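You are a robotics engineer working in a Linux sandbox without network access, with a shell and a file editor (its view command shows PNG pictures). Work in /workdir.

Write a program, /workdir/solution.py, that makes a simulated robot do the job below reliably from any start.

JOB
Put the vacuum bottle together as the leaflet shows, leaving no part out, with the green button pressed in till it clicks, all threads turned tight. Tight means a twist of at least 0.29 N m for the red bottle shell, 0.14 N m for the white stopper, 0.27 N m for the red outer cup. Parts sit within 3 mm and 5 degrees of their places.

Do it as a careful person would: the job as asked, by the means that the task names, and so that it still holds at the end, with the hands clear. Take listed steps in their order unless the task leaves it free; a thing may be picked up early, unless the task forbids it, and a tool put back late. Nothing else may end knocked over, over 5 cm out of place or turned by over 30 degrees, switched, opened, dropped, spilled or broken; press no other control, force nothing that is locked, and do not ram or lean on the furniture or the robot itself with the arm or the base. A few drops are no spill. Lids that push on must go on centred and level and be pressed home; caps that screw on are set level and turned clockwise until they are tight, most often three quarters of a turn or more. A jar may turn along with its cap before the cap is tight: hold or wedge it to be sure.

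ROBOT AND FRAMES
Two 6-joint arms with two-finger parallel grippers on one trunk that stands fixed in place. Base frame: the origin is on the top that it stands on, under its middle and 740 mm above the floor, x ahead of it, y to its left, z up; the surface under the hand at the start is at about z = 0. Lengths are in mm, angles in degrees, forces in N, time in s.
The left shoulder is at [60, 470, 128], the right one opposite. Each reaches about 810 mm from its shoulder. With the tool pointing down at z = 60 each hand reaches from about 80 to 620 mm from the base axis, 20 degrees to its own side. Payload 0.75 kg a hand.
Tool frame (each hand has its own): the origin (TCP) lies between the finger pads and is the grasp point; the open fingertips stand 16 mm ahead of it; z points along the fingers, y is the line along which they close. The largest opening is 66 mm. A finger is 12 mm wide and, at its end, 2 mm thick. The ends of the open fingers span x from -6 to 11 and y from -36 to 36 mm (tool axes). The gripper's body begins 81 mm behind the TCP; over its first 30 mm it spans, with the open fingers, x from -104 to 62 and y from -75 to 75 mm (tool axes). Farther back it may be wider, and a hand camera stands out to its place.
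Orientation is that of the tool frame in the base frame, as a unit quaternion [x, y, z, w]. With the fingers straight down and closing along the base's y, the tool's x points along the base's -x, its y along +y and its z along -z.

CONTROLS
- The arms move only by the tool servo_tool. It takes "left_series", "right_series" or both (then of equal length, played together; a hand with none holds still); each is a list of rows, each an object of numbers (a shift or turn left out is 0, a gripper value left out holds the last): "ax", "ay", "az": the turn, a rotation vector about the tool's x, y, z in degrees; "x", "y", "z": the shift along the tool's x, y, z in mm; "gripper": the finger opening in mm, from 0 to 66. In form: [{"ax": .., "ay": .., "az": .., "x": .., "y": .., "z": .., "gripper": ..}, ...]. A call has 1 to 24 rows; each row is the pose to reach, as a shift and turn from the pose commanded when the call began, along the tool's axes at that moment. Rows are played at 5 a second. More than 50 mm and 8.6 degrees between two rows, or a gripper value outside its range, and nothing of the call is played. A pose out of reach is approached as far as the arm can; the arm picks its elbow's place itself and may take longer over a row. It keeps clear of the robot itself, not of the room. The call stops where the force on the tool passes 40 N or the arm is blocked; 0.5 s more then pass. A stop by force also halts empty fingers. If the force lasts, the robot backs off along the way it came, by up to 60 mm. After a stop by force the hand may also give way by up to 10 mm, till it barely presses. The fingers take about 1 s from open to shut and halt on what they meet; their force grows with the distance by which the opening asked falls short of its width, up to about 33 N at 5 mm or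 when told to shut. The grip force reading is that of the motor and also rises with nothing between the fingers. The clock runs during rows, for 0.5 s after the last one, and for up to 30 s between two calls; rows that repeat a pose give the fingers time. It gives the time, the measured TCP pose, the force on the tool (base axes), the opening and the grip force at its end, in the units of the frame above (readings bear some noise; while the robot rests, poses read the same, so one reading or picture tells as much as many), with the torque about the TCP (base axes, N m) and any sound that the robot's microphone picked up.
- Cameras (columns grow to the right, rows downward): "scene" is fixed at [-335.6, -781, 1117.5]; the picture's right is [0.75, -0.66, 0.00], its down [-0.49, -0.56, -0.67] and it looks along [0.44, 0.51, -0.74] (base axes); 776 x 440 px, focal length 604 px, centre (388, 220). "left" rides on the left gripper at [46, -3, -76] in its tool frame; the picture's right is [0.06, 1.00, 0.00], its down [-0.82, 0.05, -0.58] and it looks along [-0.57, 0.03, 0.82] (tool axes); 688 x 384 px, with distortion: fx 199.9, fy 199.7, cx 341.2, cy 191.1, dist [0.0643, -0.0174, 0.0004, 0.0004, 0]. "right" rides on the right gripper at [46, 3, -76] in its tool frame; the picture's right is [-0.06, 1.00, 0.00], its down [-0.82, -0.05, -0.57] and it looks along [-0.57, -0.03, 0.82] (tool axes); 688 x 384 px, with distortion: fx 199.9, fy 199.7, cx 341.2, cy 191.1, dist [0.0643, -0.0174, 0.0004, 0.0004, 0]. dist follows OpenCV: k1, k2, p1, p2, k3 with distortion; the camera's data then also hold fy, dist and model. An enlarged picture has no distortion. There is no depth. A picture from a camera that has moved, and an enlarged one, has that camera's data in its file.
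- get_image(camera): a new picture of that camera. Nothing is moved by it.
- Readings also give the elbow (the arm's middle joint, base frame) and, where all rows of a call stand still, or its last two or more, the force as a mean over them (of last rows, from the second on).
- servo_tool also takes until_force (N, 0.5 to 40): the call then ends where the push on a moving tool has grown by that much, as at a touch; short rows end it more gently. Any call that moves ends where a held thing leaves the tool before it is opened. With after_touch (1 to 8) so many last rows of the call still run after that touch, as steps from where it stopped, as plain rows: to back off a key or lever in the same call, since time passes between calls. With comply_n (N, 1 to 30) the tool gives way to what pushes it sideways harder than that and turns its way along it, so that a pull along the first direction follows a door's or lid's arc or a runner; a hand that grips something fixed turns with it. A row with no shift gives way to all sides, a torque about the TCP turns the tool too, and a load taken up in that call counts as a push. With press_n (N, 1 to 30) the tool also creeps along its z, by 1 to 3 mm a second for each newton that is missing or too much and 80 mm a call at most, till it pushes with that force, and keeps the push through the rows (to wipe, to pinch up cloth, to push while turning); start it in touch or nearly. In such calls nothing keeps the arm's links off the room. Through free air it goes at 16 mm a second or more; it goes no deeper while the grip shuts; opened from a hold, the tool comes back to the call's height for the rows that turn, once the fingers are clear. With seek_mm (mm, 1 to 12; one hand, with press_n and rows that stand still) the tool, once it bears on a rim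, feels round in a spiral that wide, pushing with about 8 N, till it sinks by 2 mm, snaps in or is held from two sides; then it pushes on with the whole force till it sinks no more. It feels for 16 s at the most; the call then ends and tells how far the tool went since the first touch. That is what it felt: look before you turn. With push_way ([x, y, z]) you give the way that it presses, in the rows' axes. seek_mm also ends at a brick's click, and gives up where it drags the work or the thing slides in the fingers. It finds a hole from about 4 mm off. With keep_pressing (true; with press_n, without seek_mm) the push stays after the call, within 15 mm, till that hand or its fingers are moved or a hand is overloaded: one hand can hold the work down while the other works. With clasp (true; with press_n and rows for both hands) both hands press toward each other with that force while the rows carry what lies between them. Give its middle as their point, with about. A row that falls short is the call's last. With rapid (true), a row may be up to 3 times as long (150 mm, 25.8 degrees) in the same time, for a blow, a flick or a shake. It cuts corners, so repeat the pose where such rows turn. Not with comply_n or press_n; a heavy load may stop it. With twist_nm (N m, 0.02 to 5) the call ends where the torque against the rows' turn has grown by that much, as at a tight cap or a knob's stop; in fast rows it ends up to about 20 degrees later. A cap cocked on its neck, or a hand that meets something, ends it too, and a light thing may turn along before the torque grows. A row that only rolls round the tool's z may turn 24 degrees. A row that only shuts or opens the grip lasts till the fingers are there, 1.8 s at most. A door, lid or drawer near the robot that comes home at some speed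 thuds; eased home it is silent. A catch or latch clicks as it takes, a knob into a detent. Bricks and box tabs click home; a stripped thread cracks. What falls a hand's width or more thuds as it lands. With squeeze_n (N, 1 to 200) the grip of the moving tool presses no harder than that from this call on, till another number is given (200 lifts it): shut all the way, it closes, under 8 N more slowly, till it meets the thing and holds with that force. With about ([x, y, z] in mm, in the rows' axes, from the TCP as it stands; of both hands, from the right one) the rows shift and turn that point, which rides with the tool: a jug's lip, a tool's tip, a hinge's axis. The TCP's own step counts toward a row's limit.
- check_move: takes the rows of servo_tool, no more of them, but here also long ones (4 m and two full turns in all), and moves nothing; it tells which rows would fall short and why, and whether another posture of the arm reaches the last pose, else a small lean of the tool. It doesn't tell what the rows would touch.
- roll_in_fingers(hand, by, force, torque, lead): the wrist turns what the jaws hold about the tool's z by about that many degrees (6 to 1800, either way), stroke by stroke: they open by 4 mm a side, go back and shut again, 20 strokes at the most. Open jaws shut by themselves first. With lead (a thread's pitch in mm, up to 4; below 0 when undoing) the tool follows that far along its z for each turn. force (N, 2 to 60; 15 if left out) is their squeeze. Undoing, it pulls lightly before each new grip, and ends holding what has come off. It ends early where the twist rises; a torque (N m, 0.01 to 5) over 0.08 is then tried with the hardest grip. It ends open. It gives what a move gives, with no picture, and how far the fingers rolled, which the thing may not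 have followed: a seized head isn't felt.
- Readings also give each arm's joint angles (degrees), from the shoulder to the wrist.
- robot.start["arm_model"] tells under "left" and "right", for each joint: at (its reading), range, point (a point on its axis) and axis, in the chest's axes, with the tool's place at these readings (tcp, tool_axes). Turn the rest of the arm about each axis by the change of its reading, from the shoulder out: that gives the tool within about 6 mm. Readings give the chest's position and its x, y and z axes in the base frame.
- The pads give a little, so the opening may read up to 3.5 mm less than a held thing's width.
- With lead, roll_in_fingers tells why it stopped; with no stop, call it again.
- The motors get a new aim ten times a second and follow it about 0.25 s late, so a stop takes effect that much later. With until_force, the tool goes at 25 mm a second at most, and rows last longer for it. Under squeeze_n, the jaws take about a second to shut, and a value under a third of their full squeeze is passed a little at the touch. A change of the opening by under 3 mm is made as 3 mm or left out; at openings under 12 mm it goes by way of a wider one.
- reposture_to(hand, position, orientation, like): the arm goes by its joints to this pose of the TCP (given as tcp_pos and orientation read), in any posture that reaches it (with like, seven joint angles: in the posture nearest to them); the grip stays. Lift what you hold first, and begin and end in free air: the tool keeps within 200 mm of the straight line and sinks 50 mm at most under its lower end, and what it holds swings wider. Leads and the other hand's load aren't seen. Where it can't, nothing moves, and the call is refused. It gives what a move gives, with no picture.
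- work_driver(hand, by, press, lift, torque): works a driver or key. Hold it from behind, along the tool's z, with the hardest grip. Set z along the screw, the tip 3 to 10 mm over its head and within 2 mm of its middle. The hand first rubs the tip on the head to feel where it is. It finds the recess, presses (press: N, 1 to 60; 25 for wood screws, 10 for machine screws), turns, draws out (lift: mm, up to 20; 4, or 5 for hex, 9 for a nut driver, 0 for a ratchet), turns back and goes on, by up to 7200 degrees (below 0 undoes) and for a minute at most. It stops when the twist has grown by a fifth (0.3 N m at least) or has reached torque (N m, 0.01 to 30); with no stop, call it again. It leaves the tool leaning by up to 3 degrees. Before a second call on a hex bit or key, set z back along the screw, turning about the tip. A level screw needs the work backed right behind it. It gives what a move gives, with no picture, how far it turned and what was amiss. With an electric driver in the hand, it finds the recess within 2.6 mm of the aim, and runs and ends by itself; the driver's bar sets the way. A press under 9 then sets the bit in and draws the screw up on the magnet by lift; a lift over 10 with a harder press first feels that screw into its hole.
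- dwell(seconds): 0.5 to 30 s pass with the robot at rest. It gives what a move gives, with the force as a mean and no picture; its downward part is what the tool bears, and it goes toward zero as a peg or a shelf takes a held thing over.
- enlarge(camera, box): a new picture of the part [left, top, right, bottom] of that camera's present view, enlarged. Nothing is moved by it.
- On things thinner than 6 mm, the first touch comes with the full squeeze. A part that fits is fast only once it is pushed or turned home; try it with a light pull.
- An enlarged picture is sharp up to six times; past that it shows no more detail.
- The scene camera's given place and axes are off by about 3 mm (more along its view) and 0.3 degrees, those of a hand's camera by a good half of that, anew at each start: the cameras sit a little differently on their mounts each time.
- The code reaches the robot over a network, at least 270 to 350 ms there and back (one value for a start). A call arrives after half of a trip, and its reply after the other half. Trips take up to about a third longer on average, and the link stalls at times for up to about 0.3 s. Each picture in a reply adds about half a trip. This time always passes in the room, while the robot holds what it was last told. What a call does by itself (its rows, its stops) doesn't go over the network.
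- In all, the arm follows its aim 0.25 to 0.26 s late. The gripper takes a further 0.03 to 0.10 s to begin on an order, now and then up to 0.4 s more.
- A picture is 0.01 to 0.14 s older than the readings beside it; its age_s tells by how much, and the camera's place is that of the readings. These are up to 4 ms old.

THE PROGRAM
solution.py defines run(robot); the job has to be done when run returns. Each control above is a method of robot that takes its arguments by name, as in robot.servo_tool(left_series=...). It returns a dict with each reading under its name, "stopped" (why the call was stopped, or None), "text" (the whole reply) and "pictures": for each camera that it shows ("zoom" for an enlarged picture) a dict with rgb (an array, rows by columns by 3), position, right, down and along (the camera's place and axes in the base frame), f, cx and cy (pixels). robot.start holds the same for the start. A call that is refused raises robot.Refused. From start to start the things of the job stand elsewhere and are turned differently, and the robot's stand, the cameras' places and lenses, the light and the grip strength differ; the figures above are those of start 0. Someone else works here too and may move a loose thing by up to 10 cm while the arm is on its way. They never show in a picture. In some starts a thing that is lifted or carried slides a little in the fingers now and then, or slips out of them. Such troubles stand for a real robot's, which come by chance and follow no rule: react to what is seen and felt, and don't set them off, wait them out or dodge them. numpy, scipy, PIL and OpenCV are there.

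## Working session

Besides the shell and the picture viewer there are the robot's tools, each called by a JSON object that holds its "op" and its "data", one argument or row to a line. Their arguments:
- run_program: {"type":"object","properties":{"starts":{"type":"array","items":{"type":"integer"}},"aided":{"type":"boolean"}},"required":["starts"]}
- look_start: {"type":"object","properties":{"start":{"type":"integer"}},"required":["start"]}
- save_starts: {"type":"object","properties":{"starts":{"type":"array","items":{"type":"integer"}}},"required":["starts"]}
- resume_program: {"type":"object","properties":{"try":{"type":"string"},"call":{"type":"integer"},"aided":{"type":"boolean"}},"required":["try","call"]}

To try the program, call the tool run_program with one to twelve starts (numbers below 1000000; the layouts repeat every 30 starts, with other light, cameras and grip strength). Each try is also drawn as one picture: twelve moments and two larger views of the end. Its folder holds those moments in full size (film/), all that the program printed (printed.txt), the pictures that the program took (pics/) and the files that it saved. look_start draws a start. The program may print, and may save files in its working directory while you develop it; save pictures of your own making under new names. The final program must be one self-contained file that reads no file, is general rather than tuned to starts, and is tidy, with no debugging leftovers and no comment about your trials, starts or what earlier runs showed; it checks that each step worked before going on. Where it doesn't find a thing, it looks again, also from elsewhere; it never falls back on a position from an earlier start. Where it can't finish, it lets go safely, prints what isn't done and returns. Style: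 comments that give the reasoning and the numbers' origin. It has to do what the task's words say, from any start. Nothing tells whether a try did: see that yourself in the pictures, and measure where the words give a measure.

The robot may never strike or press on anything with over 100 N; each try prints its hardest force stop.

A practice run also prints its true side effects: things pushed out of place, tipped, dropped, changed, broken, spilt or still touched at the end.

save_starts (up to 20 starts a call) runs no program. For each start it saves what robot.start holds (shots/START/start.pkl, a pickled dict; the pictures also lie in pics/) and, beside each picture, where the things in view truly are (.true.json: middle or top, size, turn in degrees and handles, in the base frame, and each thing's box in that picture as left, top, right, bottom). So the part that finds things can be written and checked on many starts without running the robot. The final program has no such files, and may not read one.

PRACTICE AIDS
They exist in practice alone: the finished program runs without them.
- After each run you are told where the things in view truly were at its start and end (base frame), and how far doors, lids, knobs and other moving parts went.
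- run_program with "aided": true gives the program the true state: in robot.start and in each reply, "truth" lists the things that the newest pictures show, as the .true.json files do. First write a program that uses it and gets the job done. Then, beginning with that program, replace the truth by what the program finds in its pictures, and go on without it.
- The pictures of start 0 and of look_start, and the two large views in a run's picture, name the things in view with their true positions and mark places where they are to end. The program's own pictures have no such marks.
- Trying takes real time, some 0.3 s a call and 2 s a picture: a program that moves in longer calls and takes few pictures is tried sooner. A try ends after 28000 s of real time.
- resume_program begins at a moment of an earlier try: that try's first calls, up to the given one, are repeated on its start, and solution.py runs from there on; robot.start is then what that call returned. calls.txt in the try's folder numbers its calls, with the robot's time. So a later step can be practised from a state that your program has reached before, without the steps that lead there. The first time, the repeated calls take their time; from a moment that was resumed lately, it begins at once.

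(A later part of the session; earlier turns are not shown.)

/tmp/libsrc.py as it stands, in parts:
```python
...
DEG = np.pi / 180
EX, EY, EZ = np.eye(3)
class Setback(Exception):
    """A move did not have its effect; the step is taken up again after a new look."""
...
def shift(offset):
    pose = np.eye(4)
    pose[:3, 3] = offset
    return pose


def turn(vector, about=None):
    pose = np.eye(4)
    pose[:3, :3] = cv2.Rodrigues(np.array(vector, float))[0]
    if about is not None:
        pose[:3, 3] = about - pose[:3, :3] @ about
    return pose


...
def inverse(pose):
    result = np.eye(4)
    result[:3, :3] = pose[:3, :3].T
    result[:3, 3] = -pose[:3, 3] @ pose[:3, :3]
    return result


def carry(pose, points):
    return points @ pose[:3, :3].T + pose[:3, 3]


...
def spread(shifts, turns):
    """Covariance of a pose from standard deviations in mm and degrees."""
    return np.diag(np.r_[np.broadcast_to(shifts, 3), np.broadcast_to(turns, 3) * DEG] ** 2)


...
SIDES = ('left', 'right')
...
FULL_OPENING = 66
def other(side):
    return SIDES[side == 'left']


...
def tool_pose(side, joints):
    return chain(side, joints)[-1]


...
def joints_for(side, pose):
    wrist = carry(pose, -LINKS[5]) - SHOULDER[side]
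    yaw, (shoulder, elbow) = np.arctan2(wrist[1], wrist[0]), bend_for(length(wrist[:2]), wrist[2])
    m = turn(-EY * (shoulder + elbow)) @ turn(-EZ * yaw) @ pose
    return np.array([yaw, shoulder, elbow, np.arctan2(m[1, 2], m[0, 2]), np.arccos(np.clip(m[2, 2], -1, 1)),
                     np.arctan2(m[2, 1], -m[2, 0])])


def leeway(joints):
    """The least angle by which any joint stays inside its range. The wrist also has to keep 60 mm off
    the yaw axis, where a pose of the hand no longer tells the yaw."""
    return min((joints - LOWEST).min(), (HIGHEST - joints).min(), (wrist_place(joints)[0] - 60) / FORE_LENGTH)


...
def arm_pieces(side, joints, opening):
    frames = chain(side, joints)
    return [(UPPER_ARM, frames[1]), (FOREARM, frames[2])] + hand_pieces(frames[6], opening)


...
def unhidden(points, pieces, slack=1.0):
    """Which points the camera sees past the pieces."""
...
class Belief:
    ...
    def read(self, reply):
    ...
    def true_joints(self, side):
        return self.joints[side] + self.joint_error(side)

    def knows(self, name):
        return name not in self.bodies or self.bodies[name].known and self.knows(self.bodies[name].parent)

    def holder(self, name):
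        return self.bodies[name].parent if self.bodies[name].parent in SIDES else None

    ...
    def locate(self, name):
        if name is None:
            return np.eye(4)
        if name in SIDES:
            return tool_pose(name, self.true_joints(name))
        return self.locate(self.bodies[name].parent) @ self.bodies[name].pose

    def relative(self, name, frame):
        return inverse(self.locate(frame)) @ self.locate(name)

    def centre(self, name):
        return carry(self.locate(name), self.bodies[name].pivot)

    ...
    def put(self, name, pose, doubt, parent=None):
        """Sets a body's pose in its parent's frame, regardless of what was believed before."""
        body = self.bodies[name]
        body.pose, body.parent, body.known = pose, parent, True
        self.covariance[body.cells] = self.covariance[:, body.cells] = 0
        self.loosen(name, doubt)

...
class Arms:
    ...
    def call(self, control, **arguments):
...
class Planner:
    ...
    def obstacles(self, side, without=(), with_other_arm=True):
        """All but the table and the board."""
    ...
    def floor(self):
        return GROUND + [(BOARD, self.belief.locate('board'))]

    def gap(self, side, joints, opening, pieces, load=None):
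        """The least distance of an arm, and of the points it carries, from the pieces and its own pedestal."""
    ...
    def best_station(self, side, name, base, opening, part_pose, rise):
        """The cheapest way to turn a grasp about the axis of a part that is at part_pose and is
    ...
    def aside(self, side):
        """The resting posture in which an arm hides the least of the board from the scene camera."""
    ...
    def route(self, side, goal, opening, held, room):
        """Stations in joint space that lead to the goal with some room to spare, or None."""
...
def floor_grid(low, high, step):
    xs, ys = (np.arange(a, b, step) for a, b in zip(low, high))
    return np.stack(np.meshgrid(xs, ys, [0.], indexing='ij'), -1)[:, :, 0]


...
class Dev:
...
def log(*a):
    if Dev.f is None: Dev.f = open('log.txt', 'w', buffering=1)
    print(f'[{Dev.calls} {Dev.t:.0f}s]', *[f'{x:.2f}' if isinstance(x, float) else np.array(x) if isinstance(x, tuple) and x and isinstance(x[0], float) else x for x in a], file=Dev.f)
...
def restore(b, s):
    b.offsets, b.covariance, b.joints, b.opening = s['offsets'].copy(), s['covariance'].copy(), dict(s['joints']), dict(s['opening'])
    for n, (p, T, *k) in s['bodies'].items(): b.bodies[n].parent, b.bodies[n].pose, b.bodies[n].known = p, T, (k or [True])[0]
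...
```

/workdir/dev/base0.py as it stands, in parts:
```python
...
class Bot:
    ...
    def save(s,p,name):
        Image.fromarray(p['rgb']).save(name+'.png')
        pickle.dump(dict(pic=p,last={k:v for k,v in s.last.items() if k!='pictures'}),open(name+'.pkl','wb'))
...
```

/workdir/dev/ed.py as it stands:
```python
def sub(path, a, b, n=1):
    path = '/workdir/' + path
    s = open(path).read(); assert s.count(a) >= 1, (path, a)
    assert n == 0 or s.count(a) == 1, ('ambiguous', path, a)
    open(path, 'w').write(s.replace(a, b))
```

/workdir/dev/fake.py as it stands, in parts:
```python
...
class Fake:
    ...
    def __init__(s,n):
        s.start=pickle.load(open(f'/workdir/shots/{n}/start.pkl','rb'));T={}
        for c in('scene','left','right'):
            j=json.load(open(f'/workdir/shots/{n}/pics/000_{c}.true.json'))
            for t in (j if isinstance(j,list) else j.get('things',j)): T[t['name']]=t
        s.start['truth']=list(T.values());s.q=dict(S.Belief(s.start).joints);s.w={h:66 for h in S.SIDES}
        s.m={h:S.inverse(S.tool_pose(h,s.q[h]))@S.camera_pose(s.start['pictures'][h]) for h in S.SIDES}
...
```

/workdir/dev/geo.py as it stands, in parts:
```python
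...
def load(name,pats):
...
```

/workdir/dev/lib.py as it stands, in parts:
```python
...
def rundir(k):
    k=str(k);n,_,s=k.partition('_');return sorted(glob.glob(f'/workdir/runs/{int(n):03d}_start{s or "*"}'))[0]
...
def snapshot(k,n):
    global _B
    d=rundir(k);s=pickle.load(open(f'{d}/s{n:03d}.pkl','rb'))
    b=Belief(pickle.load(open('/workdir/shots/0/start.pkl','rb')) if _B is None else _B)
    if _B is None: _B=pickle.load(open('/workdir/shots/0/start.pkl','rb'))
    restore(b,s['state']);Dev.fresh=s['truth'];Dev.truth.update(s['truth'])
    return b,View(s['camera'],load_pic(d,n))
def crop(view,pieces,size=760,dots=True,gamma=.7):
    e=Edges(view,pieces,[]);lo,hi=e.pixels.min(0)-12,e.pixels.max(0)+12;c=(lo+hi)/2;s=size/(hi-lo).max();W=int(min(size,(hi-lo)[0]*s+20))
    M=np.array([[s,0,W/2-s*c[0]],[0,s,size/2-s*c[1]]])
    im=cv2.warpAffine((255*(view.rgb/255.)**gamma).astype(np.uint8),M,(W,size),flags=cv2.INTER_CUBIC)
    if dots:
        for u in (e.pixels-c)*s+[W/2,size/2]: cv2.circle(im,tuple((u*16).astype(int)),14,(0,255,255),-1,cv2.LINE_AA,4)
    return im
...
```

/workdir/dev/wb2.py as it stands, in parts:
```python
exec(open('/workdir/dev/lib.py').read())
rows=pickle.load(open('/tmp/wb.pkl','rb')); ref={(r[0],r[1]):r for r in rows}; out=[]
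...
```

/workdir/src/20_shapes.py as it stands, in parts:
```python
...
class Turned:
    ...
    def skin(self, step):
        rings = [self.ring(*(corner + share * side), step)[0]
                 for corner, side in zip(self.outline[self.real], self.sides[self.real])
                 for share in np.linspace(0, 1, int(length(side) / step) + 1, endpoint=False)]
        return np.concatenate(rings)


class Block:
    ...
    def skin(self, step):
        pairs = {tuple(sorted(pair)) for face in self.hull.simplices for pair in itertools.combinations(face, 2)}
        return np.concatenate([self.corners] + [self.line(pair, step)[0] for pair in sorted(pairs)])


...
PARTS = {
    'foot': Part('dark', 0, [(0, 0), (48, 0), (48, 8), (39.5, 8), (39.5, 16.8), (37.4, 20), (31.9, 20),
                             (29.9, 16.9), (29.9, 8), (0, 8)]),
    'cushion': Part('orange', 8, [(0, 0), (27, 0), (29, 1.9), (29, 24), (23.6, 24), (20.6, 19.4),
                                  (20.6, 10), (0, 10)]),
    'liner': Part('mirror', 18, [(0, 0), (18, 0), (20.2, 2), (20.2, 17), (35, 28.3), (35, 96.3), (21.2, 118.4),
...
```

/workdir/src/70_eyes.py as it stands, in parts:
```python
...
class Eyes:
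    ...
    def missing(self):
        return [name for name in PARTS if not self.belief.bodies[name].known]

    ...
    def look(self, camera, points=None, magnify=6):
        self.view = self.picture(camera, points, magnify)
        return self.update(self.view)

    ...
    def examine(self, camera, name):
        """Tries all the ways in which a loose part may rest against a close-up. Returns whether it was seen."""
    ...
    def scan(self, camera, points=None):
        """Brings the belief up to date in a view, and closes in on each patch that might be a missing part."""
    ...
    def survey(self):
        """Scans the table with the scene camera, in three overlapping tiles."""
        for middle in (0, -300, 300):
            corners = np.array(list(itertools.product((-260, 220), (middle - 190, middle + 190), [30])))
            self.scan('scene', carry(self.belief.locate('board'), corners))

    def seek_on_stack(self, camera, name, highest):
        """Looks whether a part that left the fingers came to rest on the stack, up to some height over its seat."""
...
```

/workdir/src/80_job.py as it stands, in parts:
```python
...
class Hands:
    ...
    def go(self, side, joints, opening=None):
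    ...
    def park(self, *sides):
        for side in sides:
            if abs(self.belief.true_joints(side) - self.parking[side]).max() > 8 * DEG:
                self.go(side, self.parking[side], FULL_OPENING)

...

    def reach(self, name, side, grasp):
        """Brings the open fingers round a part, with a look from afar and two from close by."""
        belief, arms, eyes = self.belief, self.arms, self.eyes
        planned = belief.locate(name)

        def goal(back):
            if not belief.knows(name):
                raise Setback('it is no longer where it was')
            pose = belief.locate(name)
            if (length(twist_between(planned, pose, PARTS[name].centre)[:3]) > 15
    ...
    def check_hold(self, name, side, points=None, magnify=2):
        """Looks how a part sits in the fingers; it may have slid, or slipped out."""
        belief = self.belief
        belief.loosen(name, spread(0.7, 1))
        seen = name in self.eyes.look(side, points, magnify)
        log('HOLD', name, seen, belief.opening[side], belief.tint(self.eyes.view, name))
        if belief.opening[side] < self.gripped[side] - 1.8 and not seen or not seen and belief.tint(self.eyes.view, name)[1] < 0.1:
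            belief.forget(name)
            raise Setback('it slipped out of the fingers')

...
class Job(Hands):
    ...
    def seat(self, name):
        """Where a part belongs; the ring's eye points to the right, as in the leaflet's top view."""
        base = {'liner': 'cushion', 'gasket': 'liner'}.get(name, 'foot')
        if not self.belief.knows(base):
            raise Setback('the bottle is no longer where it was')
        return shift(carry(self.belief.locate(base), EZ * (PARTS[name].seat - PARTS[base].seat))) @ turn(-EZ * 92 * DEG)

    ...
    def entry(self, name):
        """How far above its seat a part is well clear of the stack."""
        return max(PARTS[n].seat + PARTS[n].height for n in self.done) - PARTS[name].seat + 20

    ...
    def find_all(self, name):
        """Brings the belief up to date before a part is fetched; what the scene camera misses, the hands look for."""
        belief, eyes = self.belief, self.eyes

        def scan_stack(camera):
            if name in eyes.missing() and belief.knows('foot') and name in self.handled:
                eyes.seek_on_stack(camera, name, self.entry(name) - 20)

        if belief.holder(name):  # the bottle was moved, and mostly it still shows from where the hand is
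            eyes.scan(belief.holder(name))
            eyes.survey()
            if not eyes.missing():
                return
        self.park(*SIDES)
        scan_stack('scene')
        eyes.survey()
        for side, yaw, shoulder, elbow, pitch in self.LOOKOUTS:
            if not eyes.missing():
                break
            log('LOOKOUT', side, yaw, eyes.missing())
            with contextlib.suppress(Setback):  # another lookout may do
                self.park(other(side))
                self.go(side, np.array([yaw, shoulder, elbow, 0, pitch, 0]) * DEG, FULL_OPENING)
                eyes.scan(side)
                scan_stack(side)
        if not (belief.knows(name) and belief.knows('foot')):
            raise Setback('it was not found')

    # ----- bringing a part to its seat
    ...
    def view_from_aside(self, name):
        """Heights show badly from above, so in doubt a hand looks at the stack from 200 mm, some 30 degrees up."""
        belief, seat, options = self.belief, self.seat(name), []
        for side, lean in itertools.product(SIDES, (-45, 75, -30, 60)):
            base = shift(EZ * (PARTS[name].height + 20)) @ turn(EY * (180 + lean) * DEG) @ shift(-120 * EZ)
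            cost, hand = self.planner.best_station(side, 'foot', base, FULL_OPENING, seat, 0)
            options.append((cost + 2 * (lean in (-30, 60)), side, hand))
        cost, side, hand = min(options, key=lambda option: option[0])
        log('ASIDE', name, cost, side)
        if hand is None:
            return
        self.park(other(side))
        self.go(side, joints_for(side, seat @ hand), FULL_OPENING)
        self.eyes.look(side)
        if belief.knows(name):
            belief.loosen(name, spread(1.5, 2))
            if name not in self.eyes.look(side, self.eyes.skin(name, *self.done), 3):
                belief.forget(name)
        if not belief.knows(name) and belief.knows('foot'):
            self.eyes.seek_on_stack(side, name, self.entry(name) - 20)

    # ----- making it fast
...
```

View /tmp/m.png

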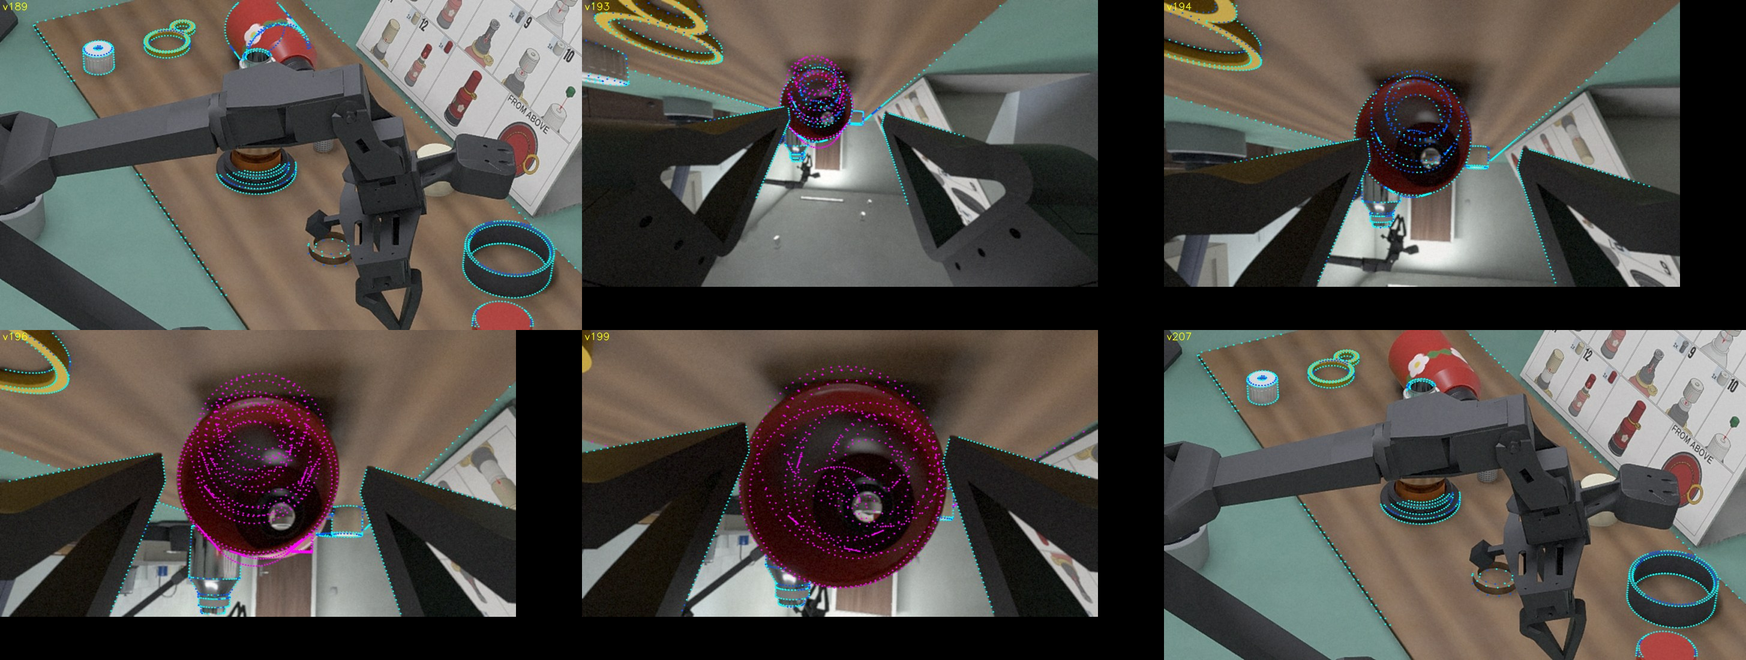

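```bash
cd /workdir && cat > /tmp/v.py <<'EOF'
exec(open('/workdir/dev/lib.py').read())
for n in range(30):
    s=pickle.load(open(f'/workdir/shots/{n}/start.pkl','rb')); b=Belief(s)
    y0={**dict.fromkeys((1,3,6,13,15,16,18,24,29),10),**dict.fromkeys((4,7,11,12,20,27,28),60),5:110}.get(n%30,-40)
    b.put('board',shift((363,y0,0)),spread(1,1)); P=Planner(b)
    into = inverse(b.locate('scene camera'))
    spots = carry(into @ b.locate('board'), floor_grid((-220, -450), (200, 451), 30).reshape(-1, 3))
    out=[]
    for side in SIDES:
        q=P.aside(side); arm = [(shape, into @ pose) for shape, pose in arm_pieces(side, q, FULL_OPENING)]
        out.append(f'{(q/DEG).round().astype(int)[[0,1,2,4]]} {1-unhidden(spots,arm).mean():.2f}')
    print(n,b.locate('scene camera')[:3,3].round(),*out)
EOF
python3 /tmp/v.py; grep PARKING runs/036_start69/log.txt; V=1 dev/L 36_69 183 189 | grep -E "  \." | cut -c1-150
```

```text
0 [-336. -781. 1118.] [ -5 -35 120  85] 0.00 [-30 -50 125  90] 0.21
1 [-70. 524. 960.] [ 25 -35 120  85] 0.05 [-30 -35 120  85] 0.00
2 [-215.  -12. 1419.] [ -5 -35 120  85] 0.00 [-30 -35 120  85] 0.00
3 [-192. -654. 1295.] [ -5 -35 120  85] 0.00 [-30 -35 120  85] 0.06
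4 [-401. -726. 1131.] [ -5 -35 120  85] 0.00 [-30 -50 125  90] 0.14
5 [ -623. -1537.  1546.] [ -5 -35 120  85] 0.00 [-130  -10  100   85] 0.18
6 [-112. -888. 1084.] [ -5 -35 120  85] 0.00 [-55 -35 120  85] 0.14
7 [-239. -799. 1114.] [ -5 -35 120  85] 0.00 [-30 -50 125  90] 0.14
8 [-238.  445. 1239.] [ 10 -35 120  85] 0.00 [-30 -35 120  85] 0.00
9 [-401. -870. 1488.] [ -5 -35 120  85] 0.00 [-30 -50 125  90] 0.15
10 [-126.   86. 1412.] [ -5 -35 120  85] 0.00 [-30 -35 120  85] 0.00
11 [  74. -615.  924.] [ -5 -35 120  85] 0.00 [-55 -35 120  85] 0.00
12 [ -60. -595.  818.] [ -5 -35 120  85] 0.00 [-30 -35 120  85] 0.09
13 [ -186. -1159.   712.] [ -5 -35 120  85] 0.00 [-30 -35 120  85] 0.30
14 [ -25. -877. 1154.] [ -5 -35 120  85] 0.00 [-80 -50 125  90] 0.07
15 [ -14. -586.  815.] [ -5 -35 120  85] 0.00 [-55 -35 120  85] 0.06
16 [-432. -726. 1554.] [ -5 -35 120  85] 0.00 [-30 -50 125  90] 0.08
17 [  45. -771.  910.] [ -5 -35 120  85] 0.00 [-80 -35 120  85] 0.05
18 [  21. -648.  841.] [ -5 -35 120  85] 0.00 [-55 -35 120  85] 0.06
19 [ -82. -743.  914.] [ -5 -35 120  85] 0.00 [-55 -50 125  90] 0.18
20 [-273. -704. 1125.] [ -5 -35 120  85] 0.00 [-30 -50 125  90] 0.11
21 [ -22. -672.  874.] [ -5 -35 120  85] 0.00 [-55 -35 120  85] 0.12
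22 [  39. -628.  921.] [ -5 -35 120  85] 0.00 [-80 -35 120  85] 0.02
23 [  27. -670.  918.] [ -5 -35 120  85] 0.00 [-80 -50 125  90] 0.04
24 [-139.  547.  867.] [ 25 -35 120  85] 0.13 [-30 -35 120  85] 0.00
25 [-185. -940. 1193.] [ -5 -35 120  85] 0.00 [-130  -10  100   85] 0.13
26 [-186. -837. 1127.] [ -5 -35 120  85] 0.00 [-55 -50 125  90] 0.17
27 [-185.  201. 1504.] [ 10 -35 120  85] 0.01 [-30 -35 120  85] 0.00
28 [ 81. 631. 923.] [ 25 -50 125  90] 0.12 [-30 -35 120  85] 0.00
29 [-196. -603. 1000.] [ -5 -35 120  85] 0.00 [-30 -50 125  90] 0.12
[1 0s] PARKING [array([ -5., -35., 120.,   0.,  85.,   0.]), array([-30., -50., 125.,   0.,  90.,   0.])]
[183 320s]   . servo r 7 tcp [309.4 -38.2 210. ] lag [ 0.07 -0.34 -1.43  0.01  0.25 -0.03] F [-3.5, -4.9, -2.3] M [0.02, -0.07, 0.02] w 47.10 0.00  
[184 322s]   . servo r 5 tcp [310.  -38.1 253.7] lag [ 0.07 -0.14 -1.92 -0.08  0.59  0.03] F [-4.2, -6.0, -3.8] M [0.02, -0.04, 0.03] w 47.10 0.10  
[186 326s]   . servo r 13 tcp [ 379.9 -384.8  332.9] lag [-0.16 -1.31  0.33 -0.05 -0.33 -0.02] F [2.0, 0.8, 3.1] M [-0.03, 0.02, -0.05] w 66.00 0.00  
[187 330s]   . servo r 13 tcp [ 190.2 -545.1  250.3] lag [-0.73 -0.51  0.08  0.19 -0.22 -0.26] F [1.6, -0.4, 1.9] M [0.03, 0.07, 0.01] w 66.00 0.10  
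```

```bash
cd /workdir && cat > dev/yaw.py <<'EOF'
"""yaw.py RUN: stack yaw/position by step"""
import pickle,glob,sys,re,numpy as np
for d in sorted(glob.glob(f'/workdir/runs/{int(sys.argv[1]):03d}_*')):
    D=pickle.load(open(d+'/data.pkl','rb')); L=open(d+'/log.txt').read()
    steps=[(int(a),b) for a,b in re.findall(r'\[(\d+) \d+s\] STEP (\w+)[ a-z]* 1 ',L)]+[(9999,'end')]
    T={};out=[];i=0
    for n,name in steps:
        while i<len(D) and D[i]['n']<=n+3:
            for t in D[i]['r'].get('truth',[]) if D[i]['control']=='enlarge' else []: T[t['name']]=t
            i+=1
        g=lambda k:T.get(k,{}).get('yaw',0)
        if name in('shell','bumper','strainer','button','outer','end') and T: out.append(f"{name[:4]}: f{g('bottle foot'):.0f} s{g('red bottle shell'):.0f}"+(f" r{g('yellow carrying ring'):.0f}" if name not in('shell','bumper') else ''))
    tot=[]
    for m in re.finditer(r'SCREW (\w+)(.*?)(?=SEATED|SETBACK)',L,re.S):
        t=[(int(a),float(b)) for a,b in re.findall(r'TURN (\d+) M ([-\d.]+)',m[2])]
        s=sum(max(b[0]-a[0],0) if b[0]>a[0] else b[0] for a,b in zip([(0,0)]+t,t)); tot.append(f"{s}:"+','.join(f'{x[1]:.2f}'[1:] for x in t[-4:]))
    print(d[-2:],' | '.join(out),'\n     ',' '.join(tot))
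EOF
python3 dev/yaw.py 36
```

```text
63 shel: f-90 s-145 | bump: f-94 s53 | stra: f-94 s52 r-92 | butt: f-96 s50 r-94 | oute: f-96 s50 r-94 | end: f-99 s45 r-97 
      720:.13,.13,.10,.51 720:.07,.12,.03,.33 746:.08,.06,.21,.50
64 shel: f-90 s87 | bump: f-94 s142 | stra: f-94 s142 r-92 | butt: f-96 s140 r-94 | oute: f-96 s140 r-95 | end: f-99 s134 r-101 
      726:.09,.10,.48,.55 720:.07,.04,.11,.30 740:.07,.06,.10,.66
66 shel: f-88 s141 | bump: f-95 s128 | stra: f-95 s127 r-92 | butt: f-100 s122 r-97 | oute: f-100 s122 r-97 | end: f-103 s116 r-104 
      758:.31,.34,.47,.52 746:.10,.10,.24,.45 746:.09,.07,.38,.55
69 shel: f-90 s-99 | bump: f-97 s-80 | stra: f-97 s-80 r-91 | butt: f-99 s-82 r-92 | oute: f-99 s-82 r-92 | end: f-103 s-97 r-106 
      752:.11,.25,.38,.49 720:.08,.03,.13,.34 740:.03,.09,.09,.69
71 shel: f-90 s-21 | bump: f-98 s38 | stra: f-98 s38 r-89 | butt: f-101 s35 r-92 | oute: f-101 s35 r-92 | end: f-105 s29 r-99 
      738:.34,.19,.45,.57 720:.08,.03,.13,.28 746:.08,.10,.43,.54
74 shel: f-90 s111 | bump: f-95 s117 | stra: f-95 s117 r-91 | butt: f-102 s108 r-101 | oute: f-102 s108 r-101 | end: f-107 s101 r-108 
      732:.06,.34,.40,.54 746:.12,.25,.12,.52 740:.09,.10,.09,.54
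75 shel: f-90 s-79 | bump: f-103 s131 | stra: f-104 s131 r-93 | butt: f-106 s129 r-101 | oute: f-105 s129 r-102 | end: f-121 s110 r-121 
      1030:.34,.40,.40,.51 740:.08,.09,.10,.27 764:.26,.42,.44,.63
76 shel: f-90 s-168 | bump: f-99 s113 | stra: f-99 s113 r-92 | butt: f-102 s109 r-87 | oute: f-102 s109 r-87 | end: f-105 s106 r-91 
      750:.38,.44,.41,.59 720:.08,.08,.08,.27 746:.09,.10,.36,.57
77 shel: f-90 s-170 | bump: f-96 s-77 | stra: f-96 s-77 r-92 | butt: f-98 s-79 r-93 | oute: f-98 s-79 r-93 | end: f-105 s-87 r-103 
      724:.31,.39,.42,.53 740:.06,.07,.08,.27 752:.06,.24,.44,.56
78 end: f-90 s-119 r-49 
      
80 shel: f-90 s143 | bump: f-96 s131 | stra: f-96 s131 r-91 | butt: f-98 s129 r-92 | oute: f-98 s129 r-99 | end: f-100 s119 r-105 
      758:.09,.48,.38,.50 740:.08,.08,.06,.28 740:.09,.09,.07,.56
81 shel: f-90 s1 | bump: f-95 s153 | stra: f-95 s153 r-92 | end: f-95 s153 r-92 
      718:.22,.33,.42,.55
```

```bash
cd /workdir && ls start0 start0/pics; python3 - <<'EOF'
from PIL import Image
im=Image.open('/workdir/runs/036_start75/film.png'); print(im.size)
w,h=im.size
im.crop((0,int(h*0.55),w,h)).save('/tmp/f.png')
EOF
```

```text
start0:
pics

start0/pics:
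000_left.json
000_left.png
000_right.json
000_right.png
000_scene.json
000_scene.png
(1280, 1000)
```

View /tmp/f.png

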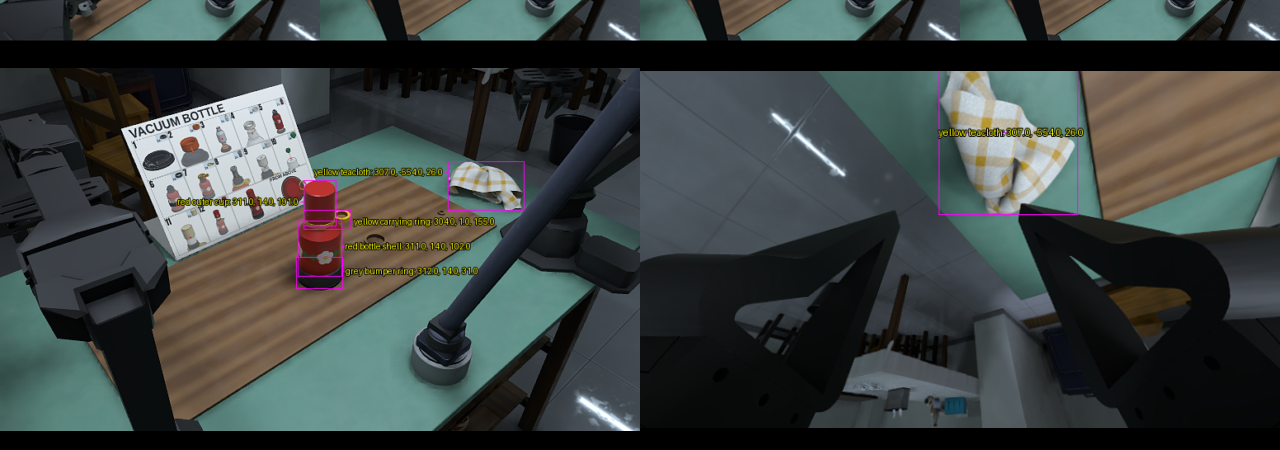

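```bash
cd /workdir && dev/S 36_75 | awk '/STEP bumper 1/{f=1} /STEP ring/{f=0} f' | cut -c1-200; echo; dev/S 36_64 | awk '/STEP bumper 1/{f=1} /STEP ring/{f=0} f' | cut -c1-200; grep -h -E "ON STACK\? bumper|SEATED\? bumper|PRESS bumper" runs/036_*/log.txt
```

```text
[364 638s] STEP bumper 1 
[367 638s] PLAN bumper 0.70 right
[375 655s] GRIP bumper 2.80 27.10
[377 657s] HOVER bumper 0.36 110.00
[379 662s] PECK bumper 172 [0. 0. 0.]
[392 684s] DOWN? bumper [ 0.37 107.93 0.41]
[397 697s] ASIDE bumper 0.32 left
[400 702s] ON STACK? bumper 1.23
[400 702s] SETBACK bumper it is not seen on the bottle
[402 711s] STEP bumper 2 
[403 711s] ON STACK? bumper 1.24
[406 711s] ON SEAT? bumper 0.90 -0.83 0.34
[406 711s] ON SEAT? bumper 0.90 -0.83 0.34
[406 711s] SEATED? bumper [ 0.9 -0.83 0.34]

[347 575s] STEP bumper 1 
[350 575s] PLAN bumper 1.50 right
[361 597s] GRIP bumper 3.30 33.30
[363 599s] HOVER bumper 0.29 110.00
[366 607s] PECK bumper 172 [0. 0. 0.]
[378 626s] DOWN? bumper [ 1.36 106.67 0.47]
[383 640s] ASIDE bumper 0.32 right
[387 648s] ON STACK? bumper 1.08
[387 648s] ON SEAT? bumper 0.51 -2.56 1.77
[387 648s] SEATED? bumper [ 0.51 -2.56 1.77]
[564 941s] ON STACK? bumper 1.20
[564 941s] SEATED? bumper [ 0.62 -0.51  0.16]
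[387 648s] ON STACK? bumper 1.08
[387 648s] SEATED? bumper [ 0.51 -2.56  1.77]
[377 660s] ON STACK? bumper 1.13
[377 660s] SEATED? bumper [ 0.35 -1.85  0.45]
[425 766s] ON STACK? bumper 1.12
[425 766s] SEATED? bumper [ 0.69 -1.73  0.13]
[376 668s] ON STACK? bumper 1.15
[376 668s] SEATED? bumper [ 0.64 -0.19  0.25]
[409 723s] ON STACK? bumper 1.23
[409 723s] SEATED? bumper [0.39 0.13 0.43]
[400 702s] ON STACK? bumper 1.23
[403 711s] ON STACK? bumper 1.24
[406 711s] SEATED? bumper [ 0.9  -0.83  0.34]
[388 699s] ON STACK? bumper 1.23
[388 699s] SEATED? bumper [ 0.41 -0.77  0.22]
[361 628s] ON STACK? bumper 1.20
[361 628s] SEATED? bumper [ 0.17 -0.13  0.54]
[372 678s] ON STACK? bumper 1.17
[372 678s] SEATED? bumper [ 0.51 -1.77  0.71]
[381 712s] ON STACK? bumper 1.20
[381 712s] SEATED? bumper [ 0.66 -0.99  0.07]
```

```bash
cd /workdir && cat > /tmp/e4.py <<'EOF'
import sys; sys.path.insert(0,'dev')
from ed import sub
sub('src/80_job.py','''        belief, seat, options = self.belief, self.seat(name), []
        for side, lean in itertools.product(SIDES, (-45, 75, -30, 60)):
            base = shift(EZ * (PARTS[name].height + 20)) @ turn(EY * (180 + lean) * DEG) @ shift(-120 * EZ)
            cost, hand = self.planner.best_station(side, 'foot', base, FULL_OPENING, seat, 0)
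            options.append((cost + 2 * (lean in (-30, 60)), side, hand))
        cost, side, hand = min(options, key=lambda option: option[0])
        log('ASIDE', name, cost, side)
        if hand is None:
            return
        self.park(other(side))
        self.go(side, joints_for(side, seat @ hand), FULL_OPENING)
        self.eyes.look(side)
        if belief.knows(name):
''','''        belief = self.belief
        side = self.go_and_see(carry(self.seat(name), EZ * (PARTS[name].height + 20)), (-45, 75), (-30, 60))
        if side and belief.knows(name):
''')
sub('src/80_job.py','''        if not belief.knows(name) and belief.knows('foot'):
            self.eyes.seek_on_stack(side, name, self.entry(name) - 20)
''','''        if side and not belief.knows(name) and belief.knows('foot'):
            self.eyes.seek_on_stack(side, name, self.entry(name) - 20)
''')
sub('src/80_job.py','''    def reach(self, name, side, grasp):
''','''    def go_and_see(self, spot, good_leans, fair_leans):
        """Has a hand point at a spot from 120 mm and look. Returns its side, if either can."""
        options = []
        for side, lean in itertools.product(SIDES, good_leans + fair_leans):
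            base = turn(EY * (180 + lean) * DEG) @ shift(-120 * EZ)
            cost, hand = self.planner.best_station(side, 'foot', base, FULL_OPENING, shift(spot), 0)
            options.append((cost + 2 * (lean in fair_leans), side, hand))
        cost, side, hand = min(options, key=lambda option: option[0])
        log('GO AND SEE', cost, side)
        if hand is None:
            return None
        self.park(other(side))
        self.go(side, joints_for(side, shift(spot) @ hand), FULL_OPENING)
        self.eyes.look(side)
        return side

    def reach(self, name, side, grasp):
''')
sub('src/80_job.py','''        if not (belief.knows(name) and belief.knows('foot')):
            raise Setback('it was not found')
''','''        # A lying part is approached along its axis, and from there its ends are hard to tell apart.
        if belief.knows(name) and not belief.holder(name) and abs(belief.locate(name)[2, 2]) < 0.5:
            side = self.go_and_see(belief.centre(name) + 20 * EZ, (-15, 0), (-30, 15, 30))
            if side and belief.knows(name):
                eyes.examine(side, name)
            if side and eyes.missing():
                eyes.scan(side)
        if not (belief.knows(name) and belief.knows('foot')):
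            raise Setback('it was not found')
''')
EOF
python3 /tmp/e4.py; cat > dev/late_drop.py <<'EOF'
_pick = Hands.pick
DROPPED = set()
def pick(self, name, side, grasp, rise):
    _pick(self, name, side, grasp, rise)
    if not hasattr(Dev, 'rng'): Dev.rng = np.random.default_rng(int(self.eyes.lenses['scene'].rgb.sum()))
    rng, first = Dev.rng, name not in DROPPED
    DROPPED.add(name)
    if not first or rng.random() > {'liner': .25, 'shell': .2, 'gasket': .3, 'bumper': .3, 'ring': .2}.get(name, .6): return
    b = self.belief; hand, c = b.locate(side), b.centre(name)
    most = {'liner': 15, 'shell': 0, 'gasket': 20, 'bumper': 20, 'ring': 30}.get(name, 90)
    load = carry(b.relative(name, side), PARTS[name].skin[::3])
    for k in range(30):
        a = rng.uniform(.2, 1) * most * rng.choice([-1, 1]) * DEG * (1 - k / 29)
        q = joints_for(side, shift(EZ * rng.uniform(5, 30)) @ turn(hand[:3, 1] * a, c) @ hand)
        if leeway(q) > 0 and abs(q - b.true_joints(side)).max() < 110 * DEG and self.planner.gap(side, q, b.opening[side], self.planner.obstacles(side, [name]) + self.planner.floor(), load) > 25: break
    self.go(side, q)
    g = self.grips[name]
    log('SETBACK-DROP', name, a / DEG, b.centre(name))
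    self.arms.call('servo_tool', **{side + '_series': [{'gripper': min(66, g.width + 14)}] * 6 + [{'gripper': max(0, g.shut)}] * 5})
    raise Setback('drop')
Hands.pick = pick
EOF
cat dev/build.py; python3 dev/build.py dev/late_drop.py; cat > /tmp/v.py <<'EOF'
exec(open('/workdir/dev/lib.py').read())
# where would the overhead look stand?
for run in ('36_63','36_69','36_77','36_81','36_71'):
    c=pickle.load(open(rundir(run)+'/ck_shell1.pkl','rb')); b,_=snapshot(run,1) if 0 else (Belief(pickle.load(open('/workdir/shots/0/start.pkl','rb'))),0); restore(b,c['state'])
    H=Hands.__new__(Hands); H.belief=b; H.planner=Planner(b); H.park=lambda *a:0
    H.go=lambda side,q,o: print('  ',side,(q/DEG).round(),tool_pose(side,q)[:3,2],bool(H.planner.route(side,q,66,None,25)))
    class E: look=staticmethod(lambda s:0)
    H.eyes=E
    H.go_and_see(b.centre('shell')+20*EZ,(-15,0),(-30,15,30))
    H.go_and_see(b.centre('foot')+160*EZ,(-45,75),(-30,60))
EOF
python3 /tmp/v.py
```

```text
"""build.py [final | extra files...]: joins src/*.py (and the dev hooks) into solution.py"""
import sys, glob
parts = [open(f).read().strip('\n') for f in sorted(glob.glob('/workdir/src/*.py'))]
if sys.argv[1:] != ['final']:
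    parts += [open(f).read() for f in sys.argv[1:] if 'late' not in f] + [open('/workdir/dev/hooks.py').read()] + [open(f).read() for f in sys.argv[1:] if 'late' in f]
if sys.argv[1:] == ['final']:
    parts = ['\n'.join(l for l in p.split('\n') if not l.lstrip().startswith('log(')) for p in parts]
text = '\n\n\n'.join(parts) + '\n'
compile(text, 'solution.py', 'exec')
open('/workdir/solution.py', 'w').write(text)
print(text.count('\n'), 'lines')
2487 lines
[0 0s] GO AND SEE 0.09 left
   left [-41.  18.  73.  -0.  89.   4.] [ 0. -0. -1.] True
[0 0s] GO AND SEE 0.07 left
   left [-63. -12. 107.   4.  39.  -5.] [ 0.35 -0.61 -0.71] True
[0 0s] GO AND SEE 0.09 left
   left [-39.  21.  68.  -0.  91.   6.] [ 0. -0. -1.] True
[0 0s] GO AND SEE 0.07 right
   right [ 60. -17. 112.  -0.  40.   0.] [ 0.35  0.61 -0.71] True
[0 0s] GO AND SEE 0.09 left
   left [-48.  21.  69.   0.  91.  -3.] [ 0. -0. -1.] True
[0 0s] GO AND SEE 0.07 right
   right [ 61. -17. 113.  -1.  40.   1.] [ 0.35  0.61 -0.71] True
[0 0s] GO AND SEE 0.09 left
   left [-47.  20.  70.   0.  90.  -2.] [ 0. -0. -1.] True
[0 0s] GO AND SEE 0.07 right
   right [ 59. -16. 112.   1.  40.  -1.] [ 0.35  0.61 -0.71] True
[0 0s] GO AND SEE 0.09 left
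   left [-36.  22.  67.   0.  91.  -6.] [ 0. -0. -1.] True
[0 0s] GO AND SEE 0.07 left
   left [-57. -20. 115.  -3.  40.   4.] [ 0.35 -0.61 -0.71] True
```

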